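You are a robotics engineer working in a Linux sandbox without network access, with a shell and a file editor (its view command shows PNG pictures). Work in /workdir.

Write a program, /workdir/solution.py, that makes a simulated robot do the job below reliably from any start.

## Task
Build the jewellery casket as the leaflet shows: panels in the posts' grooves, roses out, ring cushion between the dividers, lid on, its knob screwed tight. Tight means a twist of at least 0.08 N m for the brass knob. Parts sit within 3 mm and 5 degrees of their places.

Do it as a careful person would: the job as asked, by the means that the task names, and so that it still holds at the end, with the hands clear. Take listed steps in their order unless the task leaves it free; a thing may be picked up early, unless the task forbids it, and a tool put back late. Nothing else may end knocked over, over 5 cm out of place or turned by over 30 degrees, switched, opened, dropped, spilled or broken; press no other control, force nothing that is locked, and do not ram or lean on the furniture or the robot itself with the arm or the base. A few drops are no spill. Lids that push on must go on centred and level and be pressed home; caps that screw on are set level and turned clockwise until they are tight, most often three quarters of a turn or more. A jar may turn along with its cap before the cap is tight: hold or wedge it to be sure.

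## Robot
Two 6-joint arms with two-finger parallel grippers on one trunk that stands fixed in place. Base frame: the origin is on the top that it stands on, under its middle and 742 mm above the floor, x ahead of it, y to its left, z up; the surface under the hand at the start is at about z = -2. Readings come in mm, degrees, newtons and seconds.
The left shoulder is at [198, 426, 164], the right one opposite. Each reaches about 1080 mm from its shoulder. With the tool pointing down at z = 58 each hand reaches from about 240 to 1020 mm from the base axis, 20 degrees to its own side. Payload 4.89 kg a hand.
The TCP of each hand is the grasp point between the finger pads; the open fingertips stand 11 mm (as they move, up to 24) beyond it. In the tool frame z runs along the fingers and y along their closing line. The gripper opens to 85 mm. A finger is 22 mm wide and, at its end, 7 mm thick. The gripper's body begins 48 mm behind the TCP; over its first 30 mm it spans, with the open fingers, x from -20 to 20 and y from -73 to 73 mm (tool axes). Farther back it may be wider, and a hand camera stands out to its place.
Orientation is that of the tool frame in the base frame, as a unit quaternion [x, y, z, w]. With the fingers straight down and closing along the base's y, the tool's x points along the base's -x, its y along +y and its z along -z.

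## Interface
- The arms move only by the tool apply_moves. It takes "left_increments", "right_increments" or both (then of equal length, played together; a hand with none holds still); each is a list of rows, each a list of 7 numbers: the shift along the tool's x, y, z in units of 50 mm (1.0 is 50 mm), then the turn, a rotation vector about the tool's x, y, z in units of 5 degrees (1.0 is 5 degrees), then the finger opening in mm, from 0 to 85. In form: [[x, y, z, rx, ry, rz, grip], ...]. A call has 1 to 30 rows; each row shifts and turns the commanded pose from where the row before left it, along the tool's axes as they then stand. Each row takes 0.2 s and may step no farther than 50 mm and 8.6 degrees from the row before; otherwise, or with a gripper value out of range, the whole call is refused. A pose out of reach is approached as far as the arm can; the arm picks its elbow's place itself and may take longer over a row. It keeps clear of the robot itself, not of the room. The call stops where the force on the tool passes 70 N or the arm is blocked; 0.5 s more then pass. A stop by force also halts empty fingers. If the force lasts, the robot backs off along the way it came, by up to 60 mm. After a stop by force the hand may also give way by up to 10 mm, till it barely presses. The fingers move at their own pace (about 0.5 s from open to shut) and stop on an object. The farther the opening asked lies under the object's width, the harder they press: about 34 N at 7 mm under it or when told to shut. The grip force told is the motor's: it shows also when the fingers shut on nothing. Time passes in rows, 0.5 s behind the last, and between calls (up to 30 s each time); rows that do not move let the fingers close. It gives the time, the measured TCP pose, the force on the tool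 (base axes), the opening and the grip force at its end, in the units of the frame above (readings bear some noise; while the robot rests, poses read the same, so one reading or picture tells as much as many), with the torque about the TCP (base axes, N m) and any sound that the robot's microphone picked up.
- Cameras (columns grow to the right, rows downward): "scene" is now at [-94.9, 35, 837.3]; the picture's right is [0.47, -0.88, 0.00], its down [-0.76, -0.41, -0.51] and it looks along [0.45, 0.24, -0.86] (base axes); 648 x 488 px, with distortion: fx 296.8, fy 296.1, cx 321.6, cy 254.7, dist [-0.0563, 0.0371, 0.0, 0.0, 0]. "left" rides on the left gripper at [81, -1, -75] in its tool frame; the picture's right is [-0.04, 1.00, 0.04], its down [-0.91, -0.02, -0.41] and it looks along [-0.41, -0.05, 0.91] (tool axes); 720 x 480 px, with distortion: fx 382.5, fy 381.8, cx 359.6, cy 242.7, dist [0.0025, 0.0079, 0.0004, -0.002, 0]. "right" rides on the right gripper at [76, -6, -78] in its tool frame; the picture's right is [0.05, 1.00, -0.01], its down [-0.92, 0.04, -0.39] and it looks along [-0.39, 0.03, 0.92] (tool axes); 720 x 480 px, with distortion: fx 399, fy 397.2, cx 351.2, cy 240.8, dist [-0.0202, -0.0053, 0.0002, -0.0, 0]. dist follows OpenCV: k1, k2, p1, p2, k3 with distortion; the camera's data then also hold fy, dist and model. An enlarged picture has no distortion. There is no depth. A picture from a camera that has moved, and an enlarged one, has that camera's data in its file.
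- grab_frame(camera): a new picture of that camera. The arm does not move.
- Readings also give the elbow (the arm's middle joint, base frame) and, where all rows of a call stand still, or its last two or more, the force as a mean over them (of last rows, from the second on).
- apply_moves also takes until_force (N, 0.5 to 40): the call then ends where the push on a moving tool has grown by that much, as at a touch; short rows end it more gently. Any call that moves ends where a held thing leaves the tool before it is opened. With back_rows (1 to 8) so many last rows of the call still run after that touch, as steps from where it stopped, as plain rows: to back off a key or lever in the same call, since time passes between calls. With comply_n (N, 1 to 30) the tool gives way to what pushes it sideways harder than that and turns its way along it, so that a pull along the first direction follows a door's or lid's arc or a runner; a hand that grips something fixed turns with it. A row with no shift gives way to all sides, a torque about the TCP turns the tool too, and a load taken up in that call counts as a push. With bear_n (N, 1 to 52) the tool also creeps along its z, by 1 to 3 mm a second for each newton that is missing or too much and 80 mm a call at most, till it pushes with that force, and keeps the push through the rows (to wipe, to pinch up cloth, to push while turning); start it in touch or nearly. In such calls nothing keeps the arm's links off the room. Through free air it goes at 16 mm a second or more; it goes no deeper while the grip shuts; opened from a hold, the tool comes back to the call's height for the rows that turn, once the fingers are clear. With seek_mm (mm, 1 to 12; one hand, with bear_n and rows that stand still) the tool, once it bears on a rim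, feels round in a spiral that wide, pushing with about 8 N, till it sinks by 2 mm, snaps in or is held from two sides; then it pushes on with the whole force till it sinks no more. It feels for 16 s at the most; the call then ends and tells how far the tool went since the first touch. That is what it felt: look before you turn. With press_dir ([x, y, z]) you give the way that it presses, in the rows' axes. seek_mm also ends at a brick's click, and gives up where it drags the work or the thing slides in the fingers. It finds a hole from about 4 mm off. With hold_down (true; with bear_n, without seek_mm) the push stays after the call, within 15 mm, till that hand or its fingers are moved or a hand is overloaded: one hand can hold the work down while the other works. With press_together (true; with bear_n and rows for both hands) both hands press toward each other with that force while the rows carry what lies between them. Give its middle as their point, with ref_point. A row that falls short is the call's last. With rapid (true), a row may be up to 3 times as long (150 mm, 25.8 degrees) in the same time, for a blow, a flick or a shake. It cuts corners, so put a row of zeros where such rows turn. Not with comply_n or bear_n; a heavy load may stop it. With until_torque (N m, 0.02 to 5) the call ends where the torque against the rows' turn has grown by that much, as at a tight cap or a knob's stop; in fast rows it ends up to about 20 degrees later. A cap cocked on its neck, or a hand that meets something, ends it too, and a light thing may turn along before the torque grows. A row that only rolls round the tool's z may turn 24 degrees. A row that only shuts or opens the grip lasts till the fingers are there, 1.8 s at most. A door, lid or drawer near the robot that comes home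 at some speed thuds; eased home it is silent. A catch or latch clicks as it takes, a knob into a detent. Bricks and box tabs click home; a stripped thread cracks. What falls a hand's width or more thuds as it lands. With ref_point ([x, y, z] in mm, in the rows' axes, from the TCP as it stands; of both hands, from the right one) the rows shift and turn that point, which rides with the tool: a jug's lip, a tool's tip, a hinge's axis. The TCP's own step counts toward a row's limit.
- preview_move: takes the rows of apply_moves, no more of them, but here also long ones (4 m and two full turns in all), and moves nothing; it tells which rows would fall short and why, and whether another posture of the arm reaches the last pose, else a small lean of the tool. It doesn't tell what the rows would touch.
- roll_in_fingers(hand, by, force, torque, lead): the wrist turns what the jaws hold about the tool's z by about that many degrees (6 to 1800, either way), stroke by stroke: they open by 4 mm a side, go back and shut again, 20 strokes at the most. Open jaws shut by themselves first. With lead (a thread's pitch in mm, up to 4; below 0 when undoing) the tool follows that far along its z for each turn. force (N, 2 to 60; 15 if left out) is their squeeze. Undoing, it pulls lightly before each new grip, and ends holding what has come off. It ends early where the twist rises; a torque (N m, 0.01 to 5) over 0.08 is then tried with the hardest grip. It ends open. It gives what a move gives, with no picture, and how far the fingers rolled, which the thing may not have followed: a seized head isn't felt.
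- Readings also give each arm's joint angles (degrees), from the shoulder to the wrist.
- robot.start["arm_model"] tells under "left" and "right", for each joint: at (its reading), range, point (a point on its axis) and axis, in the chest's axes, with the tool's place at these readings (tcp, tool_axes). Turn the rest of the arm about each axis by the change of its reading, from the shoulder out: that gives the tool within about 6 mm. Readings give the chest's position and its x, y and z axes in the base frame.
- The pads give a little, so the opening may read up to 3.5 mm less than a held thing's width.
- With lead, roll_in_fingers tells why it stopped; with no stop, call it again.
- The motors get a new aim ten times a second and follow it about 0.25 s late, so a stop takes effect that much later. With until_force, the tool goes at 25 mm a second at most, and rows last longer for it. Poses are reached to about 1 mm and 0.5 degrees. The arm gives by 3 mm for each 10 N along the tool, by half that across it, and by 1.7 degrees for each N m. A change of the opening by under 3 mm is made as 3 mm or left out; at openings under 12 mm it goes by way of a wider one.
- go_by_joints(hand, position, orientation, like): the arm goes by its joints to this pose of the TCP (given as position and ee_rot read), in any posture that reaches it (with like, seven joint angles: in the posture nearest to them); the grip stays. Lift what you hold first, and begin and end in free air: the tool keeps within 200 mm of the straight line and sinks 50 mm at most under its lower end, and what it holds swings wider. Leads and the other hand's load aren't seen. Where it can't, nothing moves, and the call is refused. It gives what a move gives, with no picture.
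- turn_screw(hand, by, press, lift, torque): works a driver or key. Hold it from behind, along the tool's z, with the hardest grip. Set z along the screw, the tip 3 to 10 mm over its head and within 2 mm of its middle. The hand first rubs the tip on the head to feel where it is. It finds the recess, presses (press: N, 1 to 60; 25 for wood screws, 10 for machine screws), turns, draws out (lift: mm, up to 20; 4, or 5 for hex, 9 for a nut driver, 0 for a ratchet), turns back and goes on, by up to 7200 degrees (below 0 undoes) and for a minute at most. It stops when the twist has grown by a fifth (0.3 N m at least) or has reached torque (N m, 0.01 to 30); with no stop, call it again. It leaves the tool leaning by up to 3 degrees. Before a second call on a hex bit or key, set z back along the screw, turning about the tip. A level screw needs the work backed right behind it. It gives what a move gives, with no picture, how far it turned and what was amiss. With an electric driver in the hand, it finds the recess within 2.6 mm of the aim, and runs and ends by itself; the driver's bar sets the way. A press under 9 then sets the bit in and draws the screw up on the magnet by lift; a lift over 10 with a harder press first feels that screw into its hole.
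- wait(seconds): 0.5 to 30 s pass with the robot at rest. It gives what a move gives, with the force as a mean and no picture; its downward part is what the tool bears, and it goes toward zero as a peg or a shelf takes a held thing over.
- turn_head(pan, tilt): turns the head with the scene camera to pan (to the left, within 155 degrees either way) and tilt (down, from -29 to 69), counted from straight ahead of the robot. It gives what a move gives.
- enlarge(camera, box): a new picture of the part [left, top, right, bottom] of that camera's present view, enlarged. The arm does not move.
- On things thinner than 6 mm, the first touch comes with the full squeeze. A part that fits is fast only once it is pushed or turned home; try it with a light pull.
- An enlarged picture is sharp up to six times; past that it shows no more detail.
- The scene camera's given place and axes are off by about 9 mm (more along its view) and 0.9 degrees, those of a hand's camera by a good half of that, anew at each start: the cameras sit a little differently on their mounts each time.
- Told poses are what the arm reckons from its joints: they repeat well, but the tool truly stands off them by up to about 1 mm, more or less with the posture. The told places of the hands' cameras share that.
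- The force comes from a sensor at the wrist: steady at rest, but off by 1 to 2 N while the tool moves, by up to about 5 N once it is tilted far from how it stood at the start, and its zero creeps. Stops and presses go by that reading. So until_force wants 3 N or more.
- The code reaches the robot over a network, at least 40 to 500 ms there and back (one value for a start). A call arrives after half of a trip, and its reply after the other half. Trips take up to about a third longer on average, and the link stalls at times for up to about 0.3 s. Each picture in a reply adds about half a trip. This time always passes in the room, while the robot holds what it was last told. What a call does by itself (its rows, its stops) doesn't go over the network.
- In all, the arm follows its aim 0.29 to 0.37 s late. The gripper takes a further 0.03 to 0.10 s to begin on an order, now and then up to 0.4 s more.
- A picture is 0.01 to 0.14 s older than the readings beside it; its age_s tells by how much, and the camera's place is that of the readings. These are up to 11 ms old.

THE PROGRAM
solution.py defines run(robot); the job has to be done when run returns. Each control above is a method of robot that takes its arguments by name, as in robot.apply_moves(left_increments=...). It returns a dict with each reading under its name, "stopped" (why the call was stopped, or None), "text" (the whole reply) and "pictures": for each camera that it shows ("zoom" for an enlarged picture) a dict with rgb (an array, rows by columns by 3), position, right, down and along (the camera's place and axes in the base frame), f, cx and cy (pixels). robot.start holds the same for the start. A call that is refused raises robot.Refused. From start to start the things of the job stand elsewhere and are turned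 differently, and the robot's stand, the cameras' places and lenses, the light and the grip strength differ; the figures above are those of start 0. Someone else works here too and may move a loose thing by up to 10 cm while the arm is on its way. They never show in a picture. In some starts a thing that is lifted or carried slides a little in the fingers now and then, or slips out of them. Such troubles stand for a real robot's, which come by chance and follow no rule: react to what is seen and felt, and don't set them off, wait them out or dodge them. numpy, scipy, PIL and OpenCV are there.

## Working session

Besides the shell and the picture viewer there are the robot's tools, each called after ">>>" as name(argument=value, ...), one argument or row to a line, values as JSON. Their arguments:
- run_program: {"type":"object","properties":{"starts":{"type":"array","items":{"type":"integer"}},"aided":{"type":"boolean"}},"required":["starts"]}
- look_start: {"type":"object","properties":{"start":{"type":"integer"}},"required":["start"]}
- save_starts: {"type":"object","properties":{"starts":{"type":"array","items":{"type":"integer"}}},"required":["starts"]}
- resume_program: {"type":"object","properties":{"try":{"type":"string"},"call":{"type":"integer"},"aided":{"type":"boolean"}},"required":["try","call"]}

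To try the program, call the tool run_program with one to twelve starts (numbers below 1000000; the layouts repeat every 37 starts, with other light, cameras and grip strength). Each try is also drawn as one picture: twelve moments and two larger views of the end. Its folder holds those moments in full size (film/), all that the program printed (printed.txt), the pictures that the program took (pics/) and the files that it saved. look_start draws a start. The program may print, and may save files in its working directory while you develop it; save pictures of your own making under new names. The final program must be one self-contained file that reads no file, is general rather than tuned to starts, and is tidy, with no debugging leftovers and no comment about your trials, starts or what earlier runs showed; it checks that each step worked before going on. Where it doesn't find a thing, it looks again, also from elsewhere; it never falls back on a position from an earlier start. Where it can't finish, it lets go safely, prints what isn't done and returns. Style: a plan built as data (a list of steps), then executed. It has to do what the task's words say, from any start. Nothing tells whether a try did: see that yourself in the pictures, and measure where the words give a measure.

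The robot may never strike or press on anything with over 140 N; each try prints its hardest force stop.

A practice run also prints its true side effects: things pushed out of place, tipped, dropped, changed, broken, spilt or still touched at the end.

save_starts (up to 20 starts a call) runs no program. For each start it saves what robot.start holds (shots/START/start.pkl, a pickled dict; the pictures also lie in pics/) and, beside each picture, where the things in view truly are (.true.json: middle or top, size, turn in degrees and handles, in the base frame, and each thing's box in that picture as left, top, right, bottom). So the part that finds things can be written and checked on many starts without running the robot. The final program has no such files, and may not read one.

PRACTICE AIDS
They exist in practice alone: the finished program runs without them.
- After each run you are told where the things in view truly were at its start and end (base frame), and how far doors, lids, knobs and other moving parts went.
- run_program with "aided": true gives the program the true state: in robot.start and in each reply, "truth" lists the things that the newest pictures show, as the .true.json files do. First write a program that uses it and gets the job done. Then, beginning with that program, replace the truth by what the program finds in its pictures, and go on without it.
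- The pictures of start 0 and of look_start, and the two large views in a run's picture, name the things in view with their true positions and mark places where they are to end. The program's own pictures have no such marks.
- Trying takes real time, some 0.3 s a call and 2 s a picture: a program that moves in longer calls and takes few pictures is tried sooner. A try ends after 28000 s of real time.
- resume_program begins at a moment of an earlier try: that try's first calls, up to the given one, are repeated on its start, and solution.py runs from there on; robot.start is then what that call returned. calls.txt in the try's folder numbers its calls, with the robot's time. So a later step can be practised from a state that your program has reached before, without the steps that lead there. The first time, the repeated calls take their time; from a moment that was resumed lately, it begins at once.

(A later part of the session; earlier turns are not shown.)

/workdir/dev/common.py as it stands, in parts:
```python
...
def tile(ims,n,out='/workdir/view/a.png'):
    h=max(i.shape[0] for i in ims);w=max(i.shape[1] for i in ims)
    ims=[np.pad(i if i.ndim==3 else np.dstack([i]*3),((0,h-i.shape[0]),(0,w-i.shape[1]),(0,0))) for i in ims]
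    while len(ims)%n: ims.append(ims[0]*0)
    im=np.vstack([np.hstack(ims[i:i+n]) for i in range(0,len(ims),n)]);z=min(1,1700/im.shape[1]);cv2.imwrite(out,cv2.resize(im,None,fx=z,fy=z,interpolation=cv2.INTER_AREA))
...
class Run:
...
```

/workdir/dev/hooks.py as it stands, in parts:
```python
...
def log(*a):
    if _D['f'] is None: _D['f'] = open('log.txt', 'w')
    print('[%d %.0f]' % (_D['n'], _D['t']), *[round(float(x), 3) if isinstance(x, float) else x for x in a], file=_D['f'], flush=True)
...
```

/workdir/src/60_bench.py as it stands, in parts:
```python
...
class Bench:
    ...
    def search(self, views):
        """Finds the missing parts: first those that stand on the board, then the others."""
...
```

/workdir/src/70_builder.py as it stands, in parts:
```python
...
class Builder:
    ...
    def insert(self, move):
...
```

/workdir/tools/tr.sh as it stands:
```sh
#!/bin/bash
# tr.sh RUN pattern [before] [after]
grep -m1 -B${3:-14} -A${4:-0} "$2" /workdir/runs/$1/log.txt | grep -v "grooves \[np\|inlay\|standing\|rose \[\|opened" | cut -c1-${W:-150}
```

>>> run_program(
  starts=[197,198,199,200,201,202,203,204,205,206,207,208],
)

```text
start 197: the program ran to its end; ended at 1250 s after 779 calls; force stops 0; side effects: none; picture: runs/026_start197/film.png
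truly, at the start (base frame, mm): corner post middle [408.0, 397.0, 27.0], turned 175.0 degrees; corner post middle [345.0, 337.0, 28.0], turned -135.0 degrees; corner post middle [335.0, 293.0, 27.0], turned -143.0 degrees; corner post middle [277.0, 269.0, 28.0], turned -135.0 degrees; long rose panel middle [612.0, 351.0, 21.0], turned 54.0 degrees; long rose panel middle [636.0, 320.0, 21.0], turned 46.0 degrees; short rose panel middle [557.0, 389.0, 21.0], turned 9.0 degrees; short rose panel middle [493.0, 468.0, 21.0], turned -136.0 degrees; divider middle [533.0, 417.0, 14.0], turned 10.0 degrees; divider middle [464.0, 501.0, 14.0], turned -122.0 degrees; ring cushion middle [188.0, 175.0, 12.0], turned -175.0 degrees; casket lid middle [300.0, 65.0, 18.0], turned 42.0 degrees; brass knob middle [170.0, 103.0, 10.0], turned -114.0 degrees; casket leaflet middle [617.0, 88.0, 123.0], turned -135.0 degrees; casket plinth middle [423.0, 224.0, 10.0], turned -135.0 degrees; blue work board middle [397.0, 251.0, 0.0], turned -135.0 degrees
truly, at the end (base frame, mm): corner post middle [336.0, 207.0, 33.0], turned -44.0 degrees; corner post middle [405.0, 137.0, 33.0], turned 45.0 degrees; short rose panel middle [370.0, 173.0, 38.0], turned -46.0 degrees; casket lid middle [424.0, 224.0, 67.0], turned 42.0 degrees; brass knob middle [424.0, 224.0, 81.0], turned 109.0 degrees; casket plinth middle [423.0, 225.0, 10.0], turned -135.0 degrees; blue work board middle [397.0, 251.0, 0.0], turned -135.0 degrees; casket leaflet middle [617.0, 88.0, 123.0], turned -135.0 degrees
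The casket is built.

start 198: the program ran to its end; ended at 1653 s after 872 calls; force stops 0; side effects: none; picture: runs/026_start198/film.png
truly, at the start (base frame, mm): corner post middle [408.0, 449.0, 31.0], turned 60.0 degrees; corner post middle [363.0, 384.0, 32.0], turned 45.0 degrees; corner post middle [313.0, 365.0, 31.0], turned 45.0 degrees; corner post middle [238.0, 295.0, 31.0], turned -28.0 degrees; long rose panel middle [616.0, 402.0, 25.0], turned 45.0 degrees; long rose panel middle [658.0, 363.0, 25.0], turned 47.0 degrees; short rose panel middle [522.0, 485.0, 25.0], turned 78.0 degrees; short rose panel middle [494.0, 526.0, 25.0], turned 45.0 degrees; divider middle [565.0, 474.0, 18.0], turned 44.0 degrees; divider middle [585.0, 433.0, 18.0], turned 14.0 degrees; ring cushion middle [217.0, 227.0, 16.0], turned 50.0 degrees; casket lid middle [297.0, 120.0, 22.0], turned 44.0 degrees; brass knob middle [164.0, 142.0, 14.0], turned 69.0 degrees; casket leaflet middle [610.0, 107.0, 126.0], turned -133.0 degrees; casket plinth middle [442.0, 269.0, 13.0], turned -135.0 degrees; blue work board middle [415.0, 296.0, 4.0], turned -135.0 degrees
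truly, at the end (base frame, mm): corner post middle [423.0, 181.0, 37.0], turned 44.0 degrees; corner post middle [354.0, 251.0, 37.0], turned -45.0 degrees; short rose panel middle [388.0, 216.0, 42.0], turned -46.0 degrees; casket lid middle [442.0, 269.0, 71.0], turned 43.0 degrees; brass knob middle [442.0, 269.0, 85.0], turned -12.0 degrees; casket plinth middle [442.0, 269.0, 13.0], turned -136.0 degrees; blue work board middle [415.0, 296.0, 4.0], turned -135.0 degrees; casket leaflet middle [610.0, 107.0, 126.0], turned -133.0 degrees
start the knob on its stud: the arm stopped: stopped in row 6 (left hand): the held thing left the tool; the commanded pose is now the measured one
The casket is built.

start 199: the program ran to its end; ended at 1281 s after 796 calls; force stops 0; side effects: none; picture: runs/026_start199/film.png
truly, at the start (base frame, mm): corner post middle [373.0, 441.0, 32.0], turned -54.0 degrees; corner post middle [336.0, 405.0, 32.0], turned 143.0 degrees; corner post middle [299.0, 370.0, 32.0], turned 140.0 degrees; corner post middle [262.0, 334.0, 32.0], turned 36.0 degrees; long rose panel middle [599.0, 421.0, 24.0], turned 44.0 degrees; long rose panel middle [645.0, 380.0, 24.0], turned 40.0 degrees; short rose panel middle [447.0, 565.0, 24.0], turned 32.0 degrees; short rose panel middle [570.0, 473.0, 24.0], turned 83.0 degrees; divider middle [534.0, 471.0, 17.0], turned 82.0 degrees; divider middle [505.0, 519.0, 17.0], turned 76.0 degrees; ring cushion middle [207.0, 236.0, 15.0], turned -85.0 degrees; casket lid middle [280.0, 98.0, 21.0], turned -34.0 degrees; brass knob middle [141.0, 156.0, 13.0], turned 97.0 degrees; casket leaflet middle [576.0, 117.0, 124.0], turned -137.0 degrees; casket plinth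 middle [416.0, 285.0, 12.0], turned -136.0 degrees; blue work board middle [389.0, 313.0, 2.0], turned -136.0 degrees
truly, at the end (base frame, mm): corner post middle [324.0, 267.0, 37.0], turned -45.0 degrees; corner post middle [395.0, 191.0, 37.0], turned 44.0 degrees; short rose panel middle [359.0, 229.0, 42.0], turned -47.0 degrees; casket lid middle [415.0, 283.0, 72.0], turned 42.0 degrees; brass knob middle [415.0, 283.0, 87.0], turned 25.0 degrees; casket plinth middle [416.0, 284.0, 12.0], turned -136.0 degrees; blue work board middle [389.0, 313.0, 2.0], turned -136.0 degrees; casket leaflet middle [576.0, 117.0, 124.0], turned -137.0 degrees
The casket is built.

start 200: the program ran to its end; ended at 1284 s after 789 calls; force stops 0; side effects: none; picture: runs/026_start200/film.png
truly, at the start (base frame, mm): corner post middle [405.0, 394.0, 37.0], turned 131.0 degrees; corner post middle [356.0, 383.0, 36.0], turned 145.0 degrees; corner post middle [305.0, 314.0, 36.0], turned -144.0 degrees; corner post middle [298.0, 252.0, 36.0], turned -89.0 degrees; long rose panel middle [611.0, 389.0, 30.0], turned 42.0 degrees; long rose panel middle [660.0, 336.0, 30.0], turned 42.0 degrees; short rose panel middle [508.0, 502.0, 30.0], turned -138.0 degrees; short rose panel middle [571.0, 443.0, 30.0], turned -108.0 degrees; divider middle [599.0, 402.0, 23.0], turned -138.0 degrees; divider middle [523.0, 467.0, 23.0], turned 30.0 degrees; ring cushion middle [218.0, 206.0, 21.0], turned 146.0 degrees; casket lid middle [292.0, 66.0, 27.0], turned 43.0 degrees; brass knob middle [154.0, 133.0, 19.0], turned 145.0 degrees; casket leaflet middle [606.0, 74.0, 130.0], turned -137.0 degrees; casket plinth middle [444.0, 238.0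, 18.0], turned -138.0 degrees; blue work board middle [418.0, 267.0, 8.0], turned -138.0 degrees
truly, at the end (base frame, mm): corner post middle [421.0, 146.0, 43.0], turned 42.0 degrees; corner post middle [351.0, 223.0, 43.0], turned -47.0 degrees; short rose panel middle [386.0, 185.0, 48.0], turned -48.0 degrees; casket lid middle [443.0, 238.0, 78.0], turned 40.0 degrees; brass knob middle [443.0, 238.0, 93.0], turned 76.0 degrees; casket plinth middle [444.0, 237.0, 18.0], turned -138.0 degrees; blue work board middle [418.0, 267.0, 8.0], turned -138.0 degrees; casket leaflet middle [606.0, 74.0, 130.0], turned -137.0 degrees
The casket is built.

start 201: the program ran to its end; ended at 1309 s after 774 calls; force stops 0; side effects: none; picture: runs/026_start201/film.png
truly, at the start (base frame, mm): corner post middle [412.0, 445.0, 31.0], turned -95.0 degrees; corner post middle [346.0, 361.0, 32.0], turned 39.0 degrees; corner post middle [308.0, 328.0, 32.0], turned 41.0 degrees; corner post middle [212.0, 290.0, 31.0], turned 110.0 degrees; long rose panel middle [610.0, 365.0, 25.0], turned -139.0 degrees; long rose panel middle [631.0, 344.0, 25.0], turned 43.0 degrees; short rose panel middle [517.0, 455.0, 25.0], turned 71.0 degrees; short rose panel middle [551.0, 433.0, 25.0], turned 79.0 degrees; divider middle [491.0, 501.0, 17.0], turned -139.0 degrees; divider middle [580.0, 399.0, 17.0], turned 40.0 degrees; ring cushion middle [195.0, 205.0, 15.0], turned -157.0 degrees; casket lid middle [272.0, 72.0, 21.0], turned 51.0 degrees; brass knob middle [113.0, 149.0, 13.0], turned 83.0 degrees; casket leaflet middle [568.0, 53.0, 124.0], turned -138.0 degrees; casket plinth middle [421.0, 237.0, 12.0], turned -139.0 degrees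; blue work board middle [395.0, 267.0, 2.0], turned -139.0 degrees
truly, at the end (base frame, mm): corner post middle [396.0, 145.0, 37.0], turned 41.0 degrees; corner post middle [328.0, 224.0, 37.0], turned -48.0 degrees; short rose panel middle [361.0, 185.0, 43.0], turned -50.0 degrees; casket lid middle [421.0, 237.0, 73.0], turned 39.0 degrees; brass knob middle [421.0, 237.0, 88.0], turned 119.0 degrees; casket plinth middle [421.0, 237.0, 12.0], turned -139.0 degrees; blue work board middle [395.0, 267.0, 2.0], turned -139.0 degrees; casket leaflet middle [568.0, 53.0, 124.0], turned -138.0 degrees
The casket is built.

start 202: the program ran to its end; ended at 1496 s after 885 calls; force stops 0; side effects: none; picture: runs/026_start202/film.png
truly, at the start (base frame, mm): corner post middle [441.0, 457.0, 30.0], turned -133.0 degrees; corner post middle [406.0, 421.0, 30.0], turned -133.0 degrees; corner post middle [372.0, 385.0, 30.0], turned 134.0 degrees; corner post middle [310.0, 330.0, 29.0], turned 92.0 degrees; long rose panel middle [663.0, 448.0, 23.0], turned -133.0 degrees; long rose panel middle [682.0, 401.0, 23.0], turned 34.0 degrees; short rose panel middle [599.0, 510.0, 23.0], turned -168.0 degrees; short rose panel middle [567.0, 540.0, 23.0], turned -133.0 degrees; divider middle [631.0, 479.0, 16.0], turned 46.0 degrees; divider middle [512.0, 583.0, 16.0], turned 41.0 degrees; ring cushion middle [274.0, 246.0, 14.0], turned -27.0 degrees; casket lid middle [368.0, 137.0, 18.0], turned -54.0 degrees; brass knob middle [206.0, 183.0, 12.0], turned 152.0 degrees; casket leaflet middle [630.0, 124.0, 123.0], turned -133.0 degrees; blue work board middle [462.0, 333.0, 1.0], turned -133.0 degrees; casket plinth middle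 [490.0, 307.0, 11.0], turned -133.0 degrees
truly, at the end (base frame, mm): corner post middle [507.0, 398.0, 35.0], turned -133.0 degrees; corner post middle [475.0, 215.0, 36.0], turned 47.0 degrees; corner post middle [400.0, 286.0, 35.0], turned -42.0 degrees; short rose panel middle [437.0, 251.0, 41.0], turned -44.0 degrees; casket lid middle [490.0, 307.0, 70.0], turned 45.0 degrees; brass knob middle [490.0, 307.0, 85.0], turned -53.0 degrees; casket plinth middle [490.0, 307.0, 11.0], turned -133.0 degrees; blue work board middle [462.0, 333.0, 1.0], turned -133.0 degrees; casket leaflet middle [630.0, 124.0, 123.0], turned -133.0 degrees
slide the long panels into the grooves, roses out: the long panel was wedged and has to be gripped anew
The casket is built.

start 203: the program ran to its end; ended at 1227 s after 790 calls; force stops 0; side effects: none; picture: runs/026_start203/film.png
truly, at the start (base frame, mm): corner post middle [446.0, 454.0, 33.0], turned -60.0 degrees; corner post middle [384.0, 340.0, 33.0], turned -152.0 degrees; corner post middle [337.0, 327.0, 34.0], turned -136.0 degrees; corner post middle [308.0, 245.0, 33.0], turned 89.0 degrees; long rose panel middle [620.0, 375.0, 28.0], turned 44.0 degrees; long rose panel middle [650.0, 344.0, 28.0], turned -137.0 degrees; short rose panel middle [561.0, 436.0, 28.0], turned -136.0 degrees; short rose panel middle [591.0, 406.0, 28.0], turned -105.0 degrees; divider middle [502.0, 498.0, 20.0], turned -104.0 degrees; divider middle [547.0, 460.0, 20.0], turned 45.0 degrees; ring cushion middle [242.0, 205.0, 19.0], turned -61.0 degrees; casket lid middle [313.0, 85.0, 24.0], turned 52.0 degrees; brass knob middle [168.0, 101.0, 17.0], turned -114.0 degrees; casket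 leaflet middle [587.0, 56.0, 129.0], turned -135.0 degrees; casket plinth middle [447.0, 246.0, 16.0], turned -136.0 degrees; blue work board middle [422.0, 273.0, 7.0], turned -136.0 degrees
truly, at the end (base frame, mm): corner post middle [360.0, 228.0, 39.0], turned -46.0 degrees; corner post middle [427.0, 158.0, 39.0], turned 46.0 degrees; short rose panel middle [393.0, 194.0, 44.0], turned -47.0 degrees; casket lid middle [447.0, 244.0, 73.0], turned 42.0 degrees; brass knob middle [447.0, 244.0, 87.0], turned -170.0 degrees; casket plinth middle [448.0, 245.0, 16.0], turned -136.0 degrees; blue work board middle [422.0, 273.0, 7.0], turned -136.0 degrees; casket leaflet middle [587.0, 56.0, 129.0], turned -135.0 degrees
The casket is built.

start 204: the program ran to its end; ended at 1285 s after 797 calls; force stops 0; side effects: none; picture: runs/026_start204/film.png
truly, at the start (base frame, mm): corner post middle [451.0, 455.0, 37.0], turned 120.0 degrees; corner post middle [368.0, 360.0, 38.0], turned -46.0 degrees; corner post middle [331.0, 328.0, 38.0], turned 42.0 degrees; corner post middle [248.0, 264.0, 37.0], turned 123.0 degrees; long rose panel middle [611.0, 357.0, 31.0], turned 41.0 degrees; long rose panel middle [671.0, 324.0, 31.0], turned 43.0 degrees; short rose panel middle [554.0, 457.0, 31.0], turned 53.0 degrees; short rose panel middle [568.0, 398.0, 31.0], turned 23.0 degrees; divider middle [501.0, 473.0, 24.0], turned -118.0 degrees; divider middle [563.0, 430.0, 24.0], turned -138.0 degrees; ring cushion middle [211.0, 205.0, 22.0], turned 40.0 degrees; casket lid middle [297.0, 77.0, 27.0], turned 45.0 degrees; brass knob middle [180.0, 145.0, 20.0], turned 113.0 degrees; casket leaflet middle [630.0, 95.0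, 132.0], turned -136.0 degrees; casket plinth middle [440.0, 242.0, 19.0], turned -138.0 degrees; blue work board middle [415.0, 270.0, 9.0], turned -138.0 degrees
truly, at the end (base frame, mm): corner post middle [417.0, 156.0, 42.0], turned 42.0 degrees; corner post middle [352.0, 229.0, 42.0], turned -47.0 degrees; short rose panel middle [384.0, 193.0, 48.0], turned -49.0 degrees; casket lid middle [441.0, 242.0, 76.0], turned 40.0 degrees; brass knob middle [441.0, 242.0, 91.0], turned 16.0 degrees; casket plinth middle [441.0, 242.0, 19.0], turned -138.0 degrees; blue work board middle [415.0, 270.0, 9.0], turned -138.0 degrees; casket leaflet middle [630.0, 95.0, 132.0], turned -136.0 degrees
The casket is built.

start 205: the program ran to its end; ended at 1930 s after 2000 calls; force stops 0; side effects: none; picture: runs/026_start205/film.png
truly, at the start (base frame, mm): corner post middle [339.0, 411.0, 37.0], turned 155.0 degrees; corner post middle [285.0, 362.0, 38.0], turned -129.0 degrees; corner post middle [244.0, 315.0, 33.0], turned 51.0 degrees; corner post middle [230.0, 228.0, 37.0], turned -75.0 degrees; long rose panel middle [533.0, 407.0, 31.0], turned 51.0 degrees; long rose panel middle [567.0, 379.0, 31.0], turned -129.0 degrees; short rose panel middle [394.0, 537.0, 31.0], turned 47.0 degrees; short rose panel middle [410.0, 485.0, 31.0], turned 35.0 degrees; divider middle [449.0, 455.0, 24.0], turned 23.0 degrees; divider middle [500.0, 434.0, 24.0], turned 51.0 degrees; ring cushion middle [152.0, 200.0, 22.0], turned -94.0 degrees; casket lid middle [260.0, 70.0, 28.0], turned 47.0 degrees; brass knob middle [71.0, 118.0, 20.0], turned 35.0 degrees; casket leaflet middle [564.0, 134.0, 132.0], turned -130.0 degrees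; casket plinth middle [375.0, 256.0, 19.0], turned -129.0 degrees; blue work board middle [346.0, 280.0, 10.0], turned -129.0 degrees
truly, at the end (base frame, mm): corner post middle [366.0, 167.0, 43.0], turned 51.0 degrees; corner post middle [290.0, 230.0, 43.0], turned -39.0 degrees; short rose panel middle [328.0, 198.0, 48.0], turned -40.0 degrees; casket lid middle [375.0, 256.0, 77.0], turned 51.0 degrees; brass knob middle [50.0, 34.0, 10.0], turned 99.0 degrees; casket plinth middle [376.0, 257.0, 19.0], turned -129.0 degrees; blue work board middle [346.0, 280.0, 10.0], turned -129.0 degrees; casket leaflet middle [564.0, 134.0, 132.0], turned -130.0 degrees
stand the dividers in the lining: the arm stopped: stopped in row 9 (left hand): the held thing left the tool; the commanded pose is now the measured one
stand the dividers in the lining: the divider does not sit right
start the knob on its stud: the arm stopped: stopped in row 7 (left hand): the held thing left the tool; the commanded pose is now the measured one
stand up what lies: the hand fell short of its aim
stand up what lies: the hand fell short of its aim
stand up what lies: the arm stopped: stopped in row 4 (left hand): the arm was blocked (arm near the robot's body); the commanded pose is now the measured one
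stand up what lies: the arm stopped: stopped in row 3 (left hand): the arm was blocked (arm near the robot's body); the commanded pose is now the measured one
stand up what lies: the hand fell short of its aim
stand up what lies: the hand fell short of its aim
stand up what lies: the arm stopped: stopped in row 4 (left hand): the arm was blocked (arm near the robot's body); the commanded pose is now the measured one
stand up what lies: the arm stopped: stopped in row 3 (left hand): the arm was blocked (arm near the robot's body); the commanded pose is now the measured one
Not done: stand up what lies; stand the posts in the plinth; slide the long panels into the grooves, roses out; slide the short panels into the grooves, roses out; stand the dividers in the lining; lay the ring cushion between the dividers; put the lid on; start the knob on its stud; screw the knob tight

start 206: the program ran to its end; ended at 1288 s after 789 calls; force stops 0; side effects: none; picture: runs/026_start206/film.png
truly, at the start (base frame, mm): corner post middle [299.0, 403.0, 32.0], turned 124.0 degrees; corner post middle [286.0, 351.0, 33.0], turned -134.0 degrees; corner post middle [208.0, 244.0, 32.0], turned -83.0 degrees; long rose panel middle [555.0, 363.0, 26.0], turned 37.0 degrees; long rose panel middle [570.0, 320.0, 26.0], turned 40.0 degrees; short rose panel middle [442.0, 465.0, 26.0], turned 46.0 degrees; short rose panel middle [490.0, 393.0, 26.0], turned 51.0 degrees; divider middle [448.0, 442.0, 19.0], turned -133.0 degrees; divider middle [411.0, 494.0, 19.0], turned -134.0 degrees; ring cushion middle [147.0, 179.0, 17.0], turned 116.0 degrees; casket lid middle [232.0, 79.0, 23.0], turned 129.0 degrees; brass knob middle [100.0, 92.0, 15.0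], turned -55.0 degrees; casket leaflet middle [463.0, -6.0, 127.0], turned -131.0 degrees; casket plinth middle [366.0, 240.0, 14.0], turned -134.0 degrees; blue work board middle [339.0, 265.0, 5.0], turned -134.0 degrees
truly, at the end (base frame, mm): corner post middle [350.0, 152.0, 37.0], turned 45.0 degrees; corner post middle [280.0, 220.0, 37.0], turned -42.0 degrees; short rose panel middle [315.0, 186.0, 43.0], turned -44.0 degrees; casket lid middle [368.0, 240.0, 71.0], turned -135.0 degrees; brass knob middle [368.0, 240.0, 85.0], turned 85.0 degrees; casket plinth middle [367.0, 239.0, 14.0], turned -134.0 degrees; blue work board middle [339.0, 265.0, 5.0], turned -134.0 degrees; casket leaflet middle [463.0, -6.0, 127.0], turned -131.0 degrees
The casket is built.

start 207: the program ran to its end; ended at 1489 s after 790 calls; force stops 0; side effects: none; picture: runs/026_start207/film.png
truly, at the start (base frame, mm): corner post middle [436.0, 413.0, 32.0], turned -174.0 degrees; corner post middle [364.0, 371.0, 33.0], turned 42.0 degrees; corner post middle [305.0, 354.0, 32.0], turned 96.0 degrees; corner post middle [261.0, 286.0, 32.0], turned -101.0 degrees; long rose panel middle [626.0, 382.0, 26.0], turned 43.0 degrees; long rose panel middle [674.0, 333.0, 26.0], turned 50.0 degrees; short rose panel middle [571.0, 453.0, 26.0], turned 8.0 degrees; short rose panel middle [534.0, 481.0, 26.0], turned -137.0 degrees; divider middle [504.0, 514.0, 19.0], turned -175.0 degrees; divider middle [596.0, 415.0, 19.0], turned -137.0 degrees; ring cushion middle [219.0, 225.0, 17.0], turned -50.0 degrees; casket lid middle [301.0, 49.0, 21.0], turned -46.0 degrees; brass knob middle [165.0, 117.0, 15.0], turned -8.0 degrees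; casket leaflet middle [579.0, 48.0, 126.0], turned -136.0 degrees; blue work board middle [415.0, 279.0, 4.0], turned -137.0 degrees; casket plinth middle [442.0, 250.0, 14.0], turned -137.0 degrees
truly, at the end (base frame, mm): corner post middle [465.0, 341.0, 38.0], turned -137.0 degrees; corner post middle [419.0, 159.0, 38.0], turned 43.0 degrees; corner post middle [350.0, 235.0, 38.0], turned -47.0 degrees; short rose panel middle [384.0, 198.0, 44.0], turned -48.0 degrees; casket lid middle [442.0, 250.0, 73.0], turned 41.0 degrees; brass knob middle [442.0, 250.0, 88.0], turned 121.0 degrees; casket plinth middle [442.0, 250.0, 14.0], turned -137.0 degrees; blue work board middle [415.0, 279.0, 4.0], turned -137.0 degrees; casket leaflet middle [579.0, 48.0, 126.0], turned -136.0 degrees
The casket is built.

start 208: the program ran to its end; ended at 1488 s after 992 calls; force stops 0; side effects: none; picture: runs/026_start208/film.png
truly, at the start (base frame, mm): corner post middle [358.0, 443.0, 33.0], turned -33.0 degrees; corner post middle [326.0, 405.0, 33.0], turned -130.0 degrees; corner post middle [294.0, 368.0, 33.0], turned 54.0 degrees; corner post middle [214.0, 320.0, 32.0], turned -36.0 degrees; long rose panel middle [580.0, 422.0, 26.0], turned 42.0 degrees; long rose panel middle [613.0, 418.0, 26.0], turned 50.0 degrees; short rose panel middle [538.0, 497.0, 26.0], turned 47.0 degrees; short rose panel middle [479.0, 532.0, 26.0], turned 79.0 degrees; divider middle [424.0, 570.0, 18.0], turned 61.0 degrees; divider middle [512.0, 504.0, 18.0], turned -130.0 degrees; ring cushion middle [188.0, 242.0, 17.0], turned -171.0 degrees; casket lid middle [292.0, 127.0, 22.0], turned 48.0 degrees; brass knob middle [125.0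, 178.0, 15.0], turned -116.0 degrees; casket leaflet middle [598.0, 143.0, 126.0], turned -134.0 degrees; casket plinth middle [416.0, 297.0, 14.0], turned -130.0 degrees; blue work board middle [387.0, 321.0, 4.0], turned -130.0 degrees
truly, at the end (base frame, mm): corner post middle [404.0, 205.0, 38.0], turned 50.0 degrees; corner post middle [329.0, 271.0, 38.0], turned -40.0 degrees; short rose panel middle [366.0, 239.0, 43.0], turned -41.0 degrees; casket lid middle [416.0, 296.0, 72.0], turned 48.0 degrees; brass knob middle [416.0, 296.0, 87.0], turned -165.0 degrees; casket plinth middle [416.0, 296.0, 14.0], turned -130.0 degrees; blue work board middle [387.0, 321.0, 4.0], turned -130.0 degrees; casket leaflet middle [598.0, 143.0, 126.0], turned -134.0 degrees
stand the posts in the plinth: the arm stopped: stopped in row 16 (left hand): the held thing left the tool; the commanded pose is now the measured one
stand the dividers in the lining: the arm stopped: stopped in row 4 (left hand): the held thing left the tool; the commanded pose is now the measured one
The casket is built.
```

```bash
cd /workdir && sed -n '/MOVE knob/,$p' runs/026_start205/log.txt | grep -v "settle\|standing\|PLAN\|plinth match\|reseat\|track\|preview\|survey" | cut -c1-150 | head -48; tools/tr.sh 026_start205 "TROUBLE the divider does not sit" 12 0; sed -n '/MOVE knob/,$p' runs/026_start198/log.txt | grep -v "settle\|standing\|PLAN\|plinth match\|reseat\|track\|preview\|survey" | cut -c1-150 | head -16
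```

```text
[955 1233] MOVE knob (71.4 117.8 8.3 yaw -120.8 tilt 0.6) pitch 0 cost 1.4 (375.8 256.5 80.3 yaw -39.6 tilt 0.1) True
[961 1241] measure lid 0.78 0.55 [ 0.02 -0.36 -0.02  0.11  0.04 -0.11] (375.7 256.3 65.5 yaw 50.4 tilt 0.2)
[961 1241] fitting 0.145 -0.127 0.03 [ 0.14  0.14  0.15  0.15 -0.12 -0.13 -0.13 -0.12]
[969 1249] measure knob 0.62 0.53 [ 0.11 -0.    0.2   0.   -0.   -3.48] (71.4 117.7 7.6 yaw -124.3 tilt 0.0)
[969 1249] measure knob 0.74 0.74 [ 0.1  -0.15  0.03  0.01  0.02 -0.  ] (71.2 117.7 7.6 yaw -124.3 tilt 0.0)
[972 1256] feel 32.9 of 32.3 False 4.0 [ 0.8 -0.3  0.5] [ 0.08 -0.08 -0.01] [0.29 0.34 0.25 0.04]
[973 1258] gripped 22.1 [0.9 0.1 0.7]
[974 1261] feel -16.3 of -16.0 False 5.0 [ 0.8 -0.6 -1.1] [ 0.12 -0.06 -0.01] [-0.18 -0.31  0.    0.  ]
[976 1263] STOPPED stopped in row 7 (left hand): the held thing left the tool; the commanded pose is now the measured one
[976 1263] TROUBLE the arm stopped: stopped in row 7 (left hand): the held thing left the tool; the commanded pose is now the measured one
[977 1264] gripped 13.9 [ 0.5 -0.2 -0.2]
[978 1266] opened 32.0 [ 0.5 -0.4 -0.4]
[1026 1307] recheck knob 0.06 [-3.44 -0.67  1.39 -0.4  14.33  0.01]
[1026 1307] fallen [('knob', 0.65, [50, 35, 10], 88)]
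[1026 1307] ==== STEP 22 rescue knob
[1095 1307] ASIDE knob (37.6 33.5 9.8 yaw -173.7 tilt 87.8) pitch 75 cost 7.7 (272.9 63.5 22.7 yaw -102.7 tilt 90.0)
[1103 1362] measure knob 0.67 0.64 [ 0.92  2.05  0.15  3.2  -2.19 -9.51] (38.0 31.4 10.8 yaw 97.6 tilt 90.3)
[1103 1362] measure knob 0.65 0.65 [0.03 0.09 0.02 0.06 0.1  0.  ] (38.0 31.4 10.8 yaw 98.2 tilt 90.2)
[1106 1369] feel 0.0 of 38.4 False 4.0 [ 1.4 -0.6  0.1] [ 0.1  -0.19 -0.03] [-9.81  0.75 -0.73  1.8 ]
[1106 1369] TROUBLE the hand fell short of its aim
[1107 1371] opened 37.3 [ 1.2 -0.3  0.1]
[1155 1413] recheck knob 0.65 [-1.28 -2.4   0.07 -3.82  2.   -8.31]
[1155 1413] ==== STEP 24 rescue knob
[1224 1413] ASIDE knob (37.7 33.5 9.1 yaw -173.9 tilt 87.3) pitch 75 cost 8.3 (272.9 63.5 22.7 yaw -102.7 tilt 90.0)
[1232 1446] measure knob 0.66 0.66 [ 2.04  2.11  0.03  2.7  -3.26 12.44] (37.9 31.4 11.2 yaw -79.5 tilt 90.3)
[1232 1446] measure knob 0.63 0.63 [-0.    0.15 -0.04  0.14  0.05 -0.  ] (37.8 31.2 11.2 yaw -79.8 tilt 90.2)
[1233 1447] SHORT [-1.37 -4.48 -4.62 -3.14  1.    1.56]
[1234 1448] SHORT [-1.4  -4.5  -4.72 -3.24  1.    1.69]
[1234 1448] TROUBLE the hand fell short of its aim
[1235 1450] opened 36.3 [0.7 0.7 0.4]
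[1283 1491] recheck knob 0.65 [-2.02 -1.45  0.1  -1.96  2.59 -1.53]
[1283 1491] ==== STEP 26 rescue knob
[1352 1491] ASIDE knob (37.6 33.1 9.5 yaw -173.2 tilt 88.1) pitch 75 cost 8.3 (272.9 63.5 22.7 yaw -102.7 tilt 90.0)
[1360 1525] measure knob 0.62 0.61 [ 1.25  1.21 -0.13  1.23 -2.06  4.74] (37.6 31.9 10.7 yaw -81.0 tilt 90.1)
[1360 1525] measure knob 0.66 0.66 [-0.02  0.45 -0.04  0.4   0.04  0.  ] (37.6 31.4 10.7 yaw -81.5 tilt 90.0)
[1361 1526] STOPPED stopped in row 4 (left hand): the arm was blocked (arm near the robot's body); the commanded pose is now the measured one
[1361 1526] TROUBLE the arm stopped: stopped in row 4 (left hand): the arm was blocked (arm near the robot's body); the commanded pose is now the meas
[1362 1528] opened 36.3 [0.3 0.4 0.4]
[1410 1569] recheck knob 0.66 [-1.67 -1.57  0.09 -1.77  2.4   3.27]
[1410 1569] ==== STEP 28 rescue knob
[1480 1569] ASIDE knob (37.5 33.1 9.2 yaw -173.5 tilt 87.8) pitch 75 cost 8.6 (272.9 63.5 22.7 yaw -102.7 tilt 90.0)
[1488 1603] measure knob 0.67 0.64 [ 1.65  1.92  0.1   2.54 -2.73  4.96] (37.7 31.2 10.8 yaw -75.9 tilt 90.4)
[1488 1603] measure knob 0.66 0.66 [ 0.08  0.07  0.07  0.1   0.16 -0.  ] (37.8 31.1 10.9 yaw -77.8 tilt 90.3)
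[1489 1605] STOPPED stopped in row 3 (left hand): the arm was blocked (arm near the robot's body); the commanded pose is now the measured one
[1489 1605] TROUBLE the arm stopped: stopped in row 3 (left hand): the arm was blocked (arm near the robot's body); the commanded pose is now the meas
[1490 1606] opened 37.0 [ 1.  -0.3 -0.1]
[1538 1648] recheck knob 0.63 [-0.73 -2.88  0.81 -2.68  3.19 -4.25]
[1538 1648] ==== STEP 30 rescue knob
[771 1015] gauge -0.135
[774 1017] measure divider 0.87 0.87 [ 2.   -0.31  0.   -0.    0.    0.  ] (361.1 235.2 42.2 yaw -39.5 tilt 0.3)
[774 1017] hold [ 1.89  0.31  1.04 -0.    0.11 -0.  ]
[783 1030] settle 9 0.79 [ 0.02  0.23 -0.13  0.09 -0.12 -0.04]
[784 1034] feel 6.2 of 5.8 False 2.5 [ 0.4 -0.4  0. ] [ 0.02 -0.1  -0.02] [ 0.33  0.11  0.43 -0.04]
[784 1034] PECK [0. 0.] [0. 0.] False [46.73 -0.13 -3.22]
[785 1036] feel 3.6 of 8.0 True 5.0 [ 0.9 -0.5  0.3] [ 0.01 -0.11 -0.  ] [ 0.58 -0.34 -0.85 -0.04]
[785 1036] home? left 0.34 3.6
[797 1061] measure divider 0.94 0.92 [-1.87  1.62 -0.47  2.78  0.04 -0.12] (361.9 243.2 24.6 yaw -39.6 tilt 2.8)
[797 1061] track 0.63 [ 0.13  0.17  0.18 -0.    0.02 -0.24]
[797 1061] INSPECT divider [-2.88  1.74 -0.64  2.76  0.05  0.11]
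[797 1061] TROUBLE the divider does not sit right
[719 1245] MOVE knob (164.1 142.1 2.5 yaw -134.6 tilt 0.2) pitch 0 cost 1.4 (441.3 267.9 73.3 yaw -15.4 tilt 0.0) True
[725 1258] measure lid 0.92 0.91 [-0.01  0.25 -0.02  0.01  0.01 -0.05] (442.3 269.2 59.9 yaw -135.8 tilt 0.4)
[725 1258] fitting 0.792 1.551 -0.464 [0.88 0.88 0.7  0.7  1.46 1.64 1.64 1.46]
[733 1270] measure knob 0.68 0.68 [ 0.26  0.31  0.27  0.   -0.   -0.55] (164.1 141.7 1.7 yaw -135.1 tilt 0.0)
[733 1270] measure knob 0.79 0.79 [ 0.12 -0.06  0.04  0.    0.   -0.01] (164.0 141.7 1.8 yaw -135.2 tilt 0.0)
[736 1278] feel 31.0 of 31.7 False 4.0 [ 0.3 -1.5  0.8] [ 0.2   0.13 -0.02] [-0.07  0.   -0.    0.07]
[737 1280] gripped 22.4 [ 0.3 -1.3  0.7]
[738 1284] feel -15.9 of -16.0 False 5.0 [ 0.8 -1.3 -0.1] [0.23 0.06 0.  ] [-0.14 -0.28  0.    0.  ]
[740 1286] STOPPED stopped in row 6 (left hand): the held thing left the tool; the commanded pose is now the measured one
[740 1286] TROUBLE the arm stopped: stopped in row 6 (left hand): the held thing left the tool; the commanded pose is now the measured one
[741 1288] gripped 14.5 [ 0.6 -0.9  0.5]
[742 1290] opened 31.7 [ 0.5 -0.9  0.5]
[790 1351] recheck knob 0.71 [ 0.37  1.63  0.3  -0.   -1.31 -2.89]
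[790 1351] ==== STEP 16 knob
[798 1351] MOVE knob (164.8 140.2 2.1 yaw -138.0 tilt 1.3) pitch 0 cost 1.4 (441.1 267.9 73.1 yaw -15.3 tilt 0.0) True
[804 1367] measure lid 0.95 0.93 [-0.19  0.13 -0.01  0.14  0.   -0.03] (442.4 269.2 59.6 yaw -135.8 tilt 0.2)
```

```bash
cd /workdir && ls runs/026_start205/film; python - <<'EOF'
import sys;sys.path.insert(0,'/workdir/dev')
from common import *
R=Run('026_start205');f=[f for f in R.fits if f['kind']=='knob' and f['tag'].startswith('pick')][2]
ims=[cv2.imread(R.files[i[0]-1]) for i,o in f['views']]
fs=sorted(glob.glob(R.dir+'/film/*'))
tile(ims+[cv2.imread(x) for x in fs[10:12]],2)
EOF
```

```text
00_0s.png
01_53s.png
02_93s.png
03_199s.png
04_313s.png
05_440s.png
06_690s.png
07_904s.png
08_1117s.png
09_1380s.png
10_1615s.png
11_1930s.png
```

View /workdir/view/a.png

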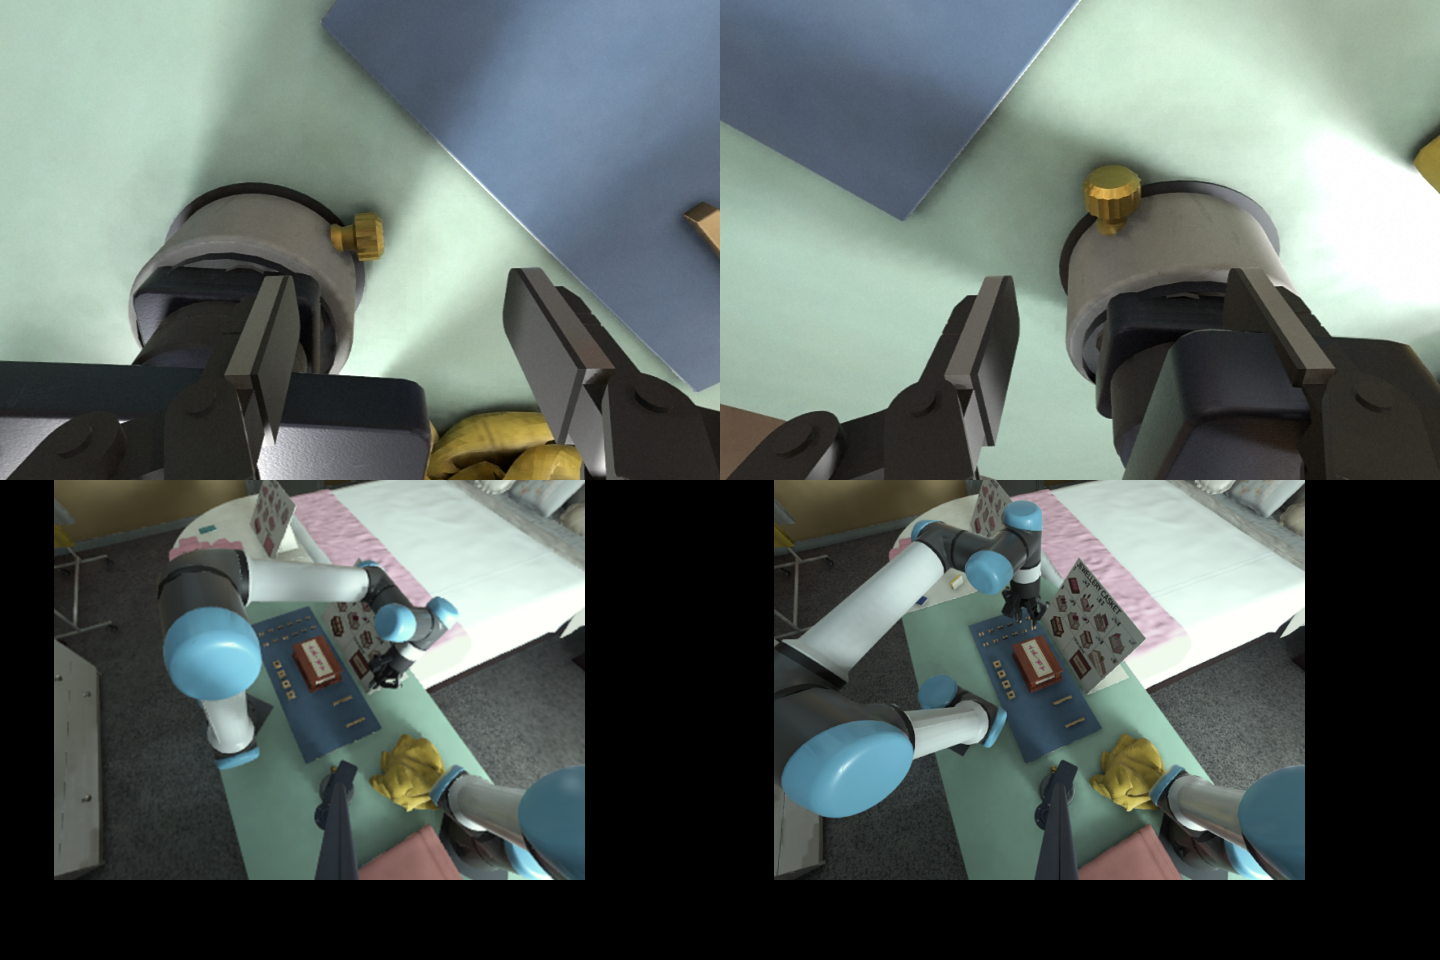

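```bash
cd /workdir && python - <<'EOF'
import glob,re,collections
moves=collections.Counter();lost=collections.Counter();sl=collections.defaultdict(list)
for f in sorted(glob.glob('runs/0[12]*/log.txt')):
    if int(f[5:8])<13: continue
    kind=None
    for l in open(f):
        m=re.search(r'\] (MOVE|ASIDE) ([a-z ]+) \(',l)
        if m: kind=m.group(1)[0]+' '+m.group(2);moves[kind]+=1
        if 'TROUBLE' in l and 'left the tool' in l: lost[kind]+=1
        m=re.search(r'\] gauge (\S+)',l)
        if m and float(m.group(1))>1.8: sl[kind].append(round(float(m.group(1))))
for k in moves: print(k,lost[k],moves[k],sorted(sl[k]))
EOF
grep -h "TROUBLE" runs/01[89]_*/log.txt runs/026*/log.txt | sed 's/.*TROUBLE //; s/row [0-9]*//' | cut -c1-90 | sort | uniq -c | sort -rn
```

```text
M post 4 235 [2, 5]
M long panel 1 112 [4, 4, 4, 6, 6, 7, 7, 17]
M short panel 3 116 [2, 3, 4, 4, 5, 5, 6, 6, 18]
M divider 7 122 [3, 3, 4]
M cushion 1 57 []
M lid 3 51 []
M knob 4 58 [2, 2]
A post 0 13 []
A cushion 0 3 []
A knob 6 24 []
     22 the arm stopped: stopped in  (left hand): the held thing left the tool; the commanded pose
      6 the long panel is not where it was thought to be
      5 no knob stands ready
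      4 the hand fell short of its aim
      4 the arm stopped: stopped in  (left hand): the arm was blocked (arm near the robot's body);
      3 the fingers did not close on the knob
      2 the short panel was wedged and has to be gripped anew
      2 the long panel was wedged and has to be gripped anew
      2 the fingers did not close on the divider
      1 the short panel does not go home
      1 the post does not go home
      1 the knob is not where it was thought to be
      1 the fingers did not close on the cushion
      1 the divider was wedged and has to be gripped anew
      1 the divider jams on its way down
      1 the divider does not sit right
      1 the cushion is not where it was thought to be
      1 the camera cannot be brought there
```

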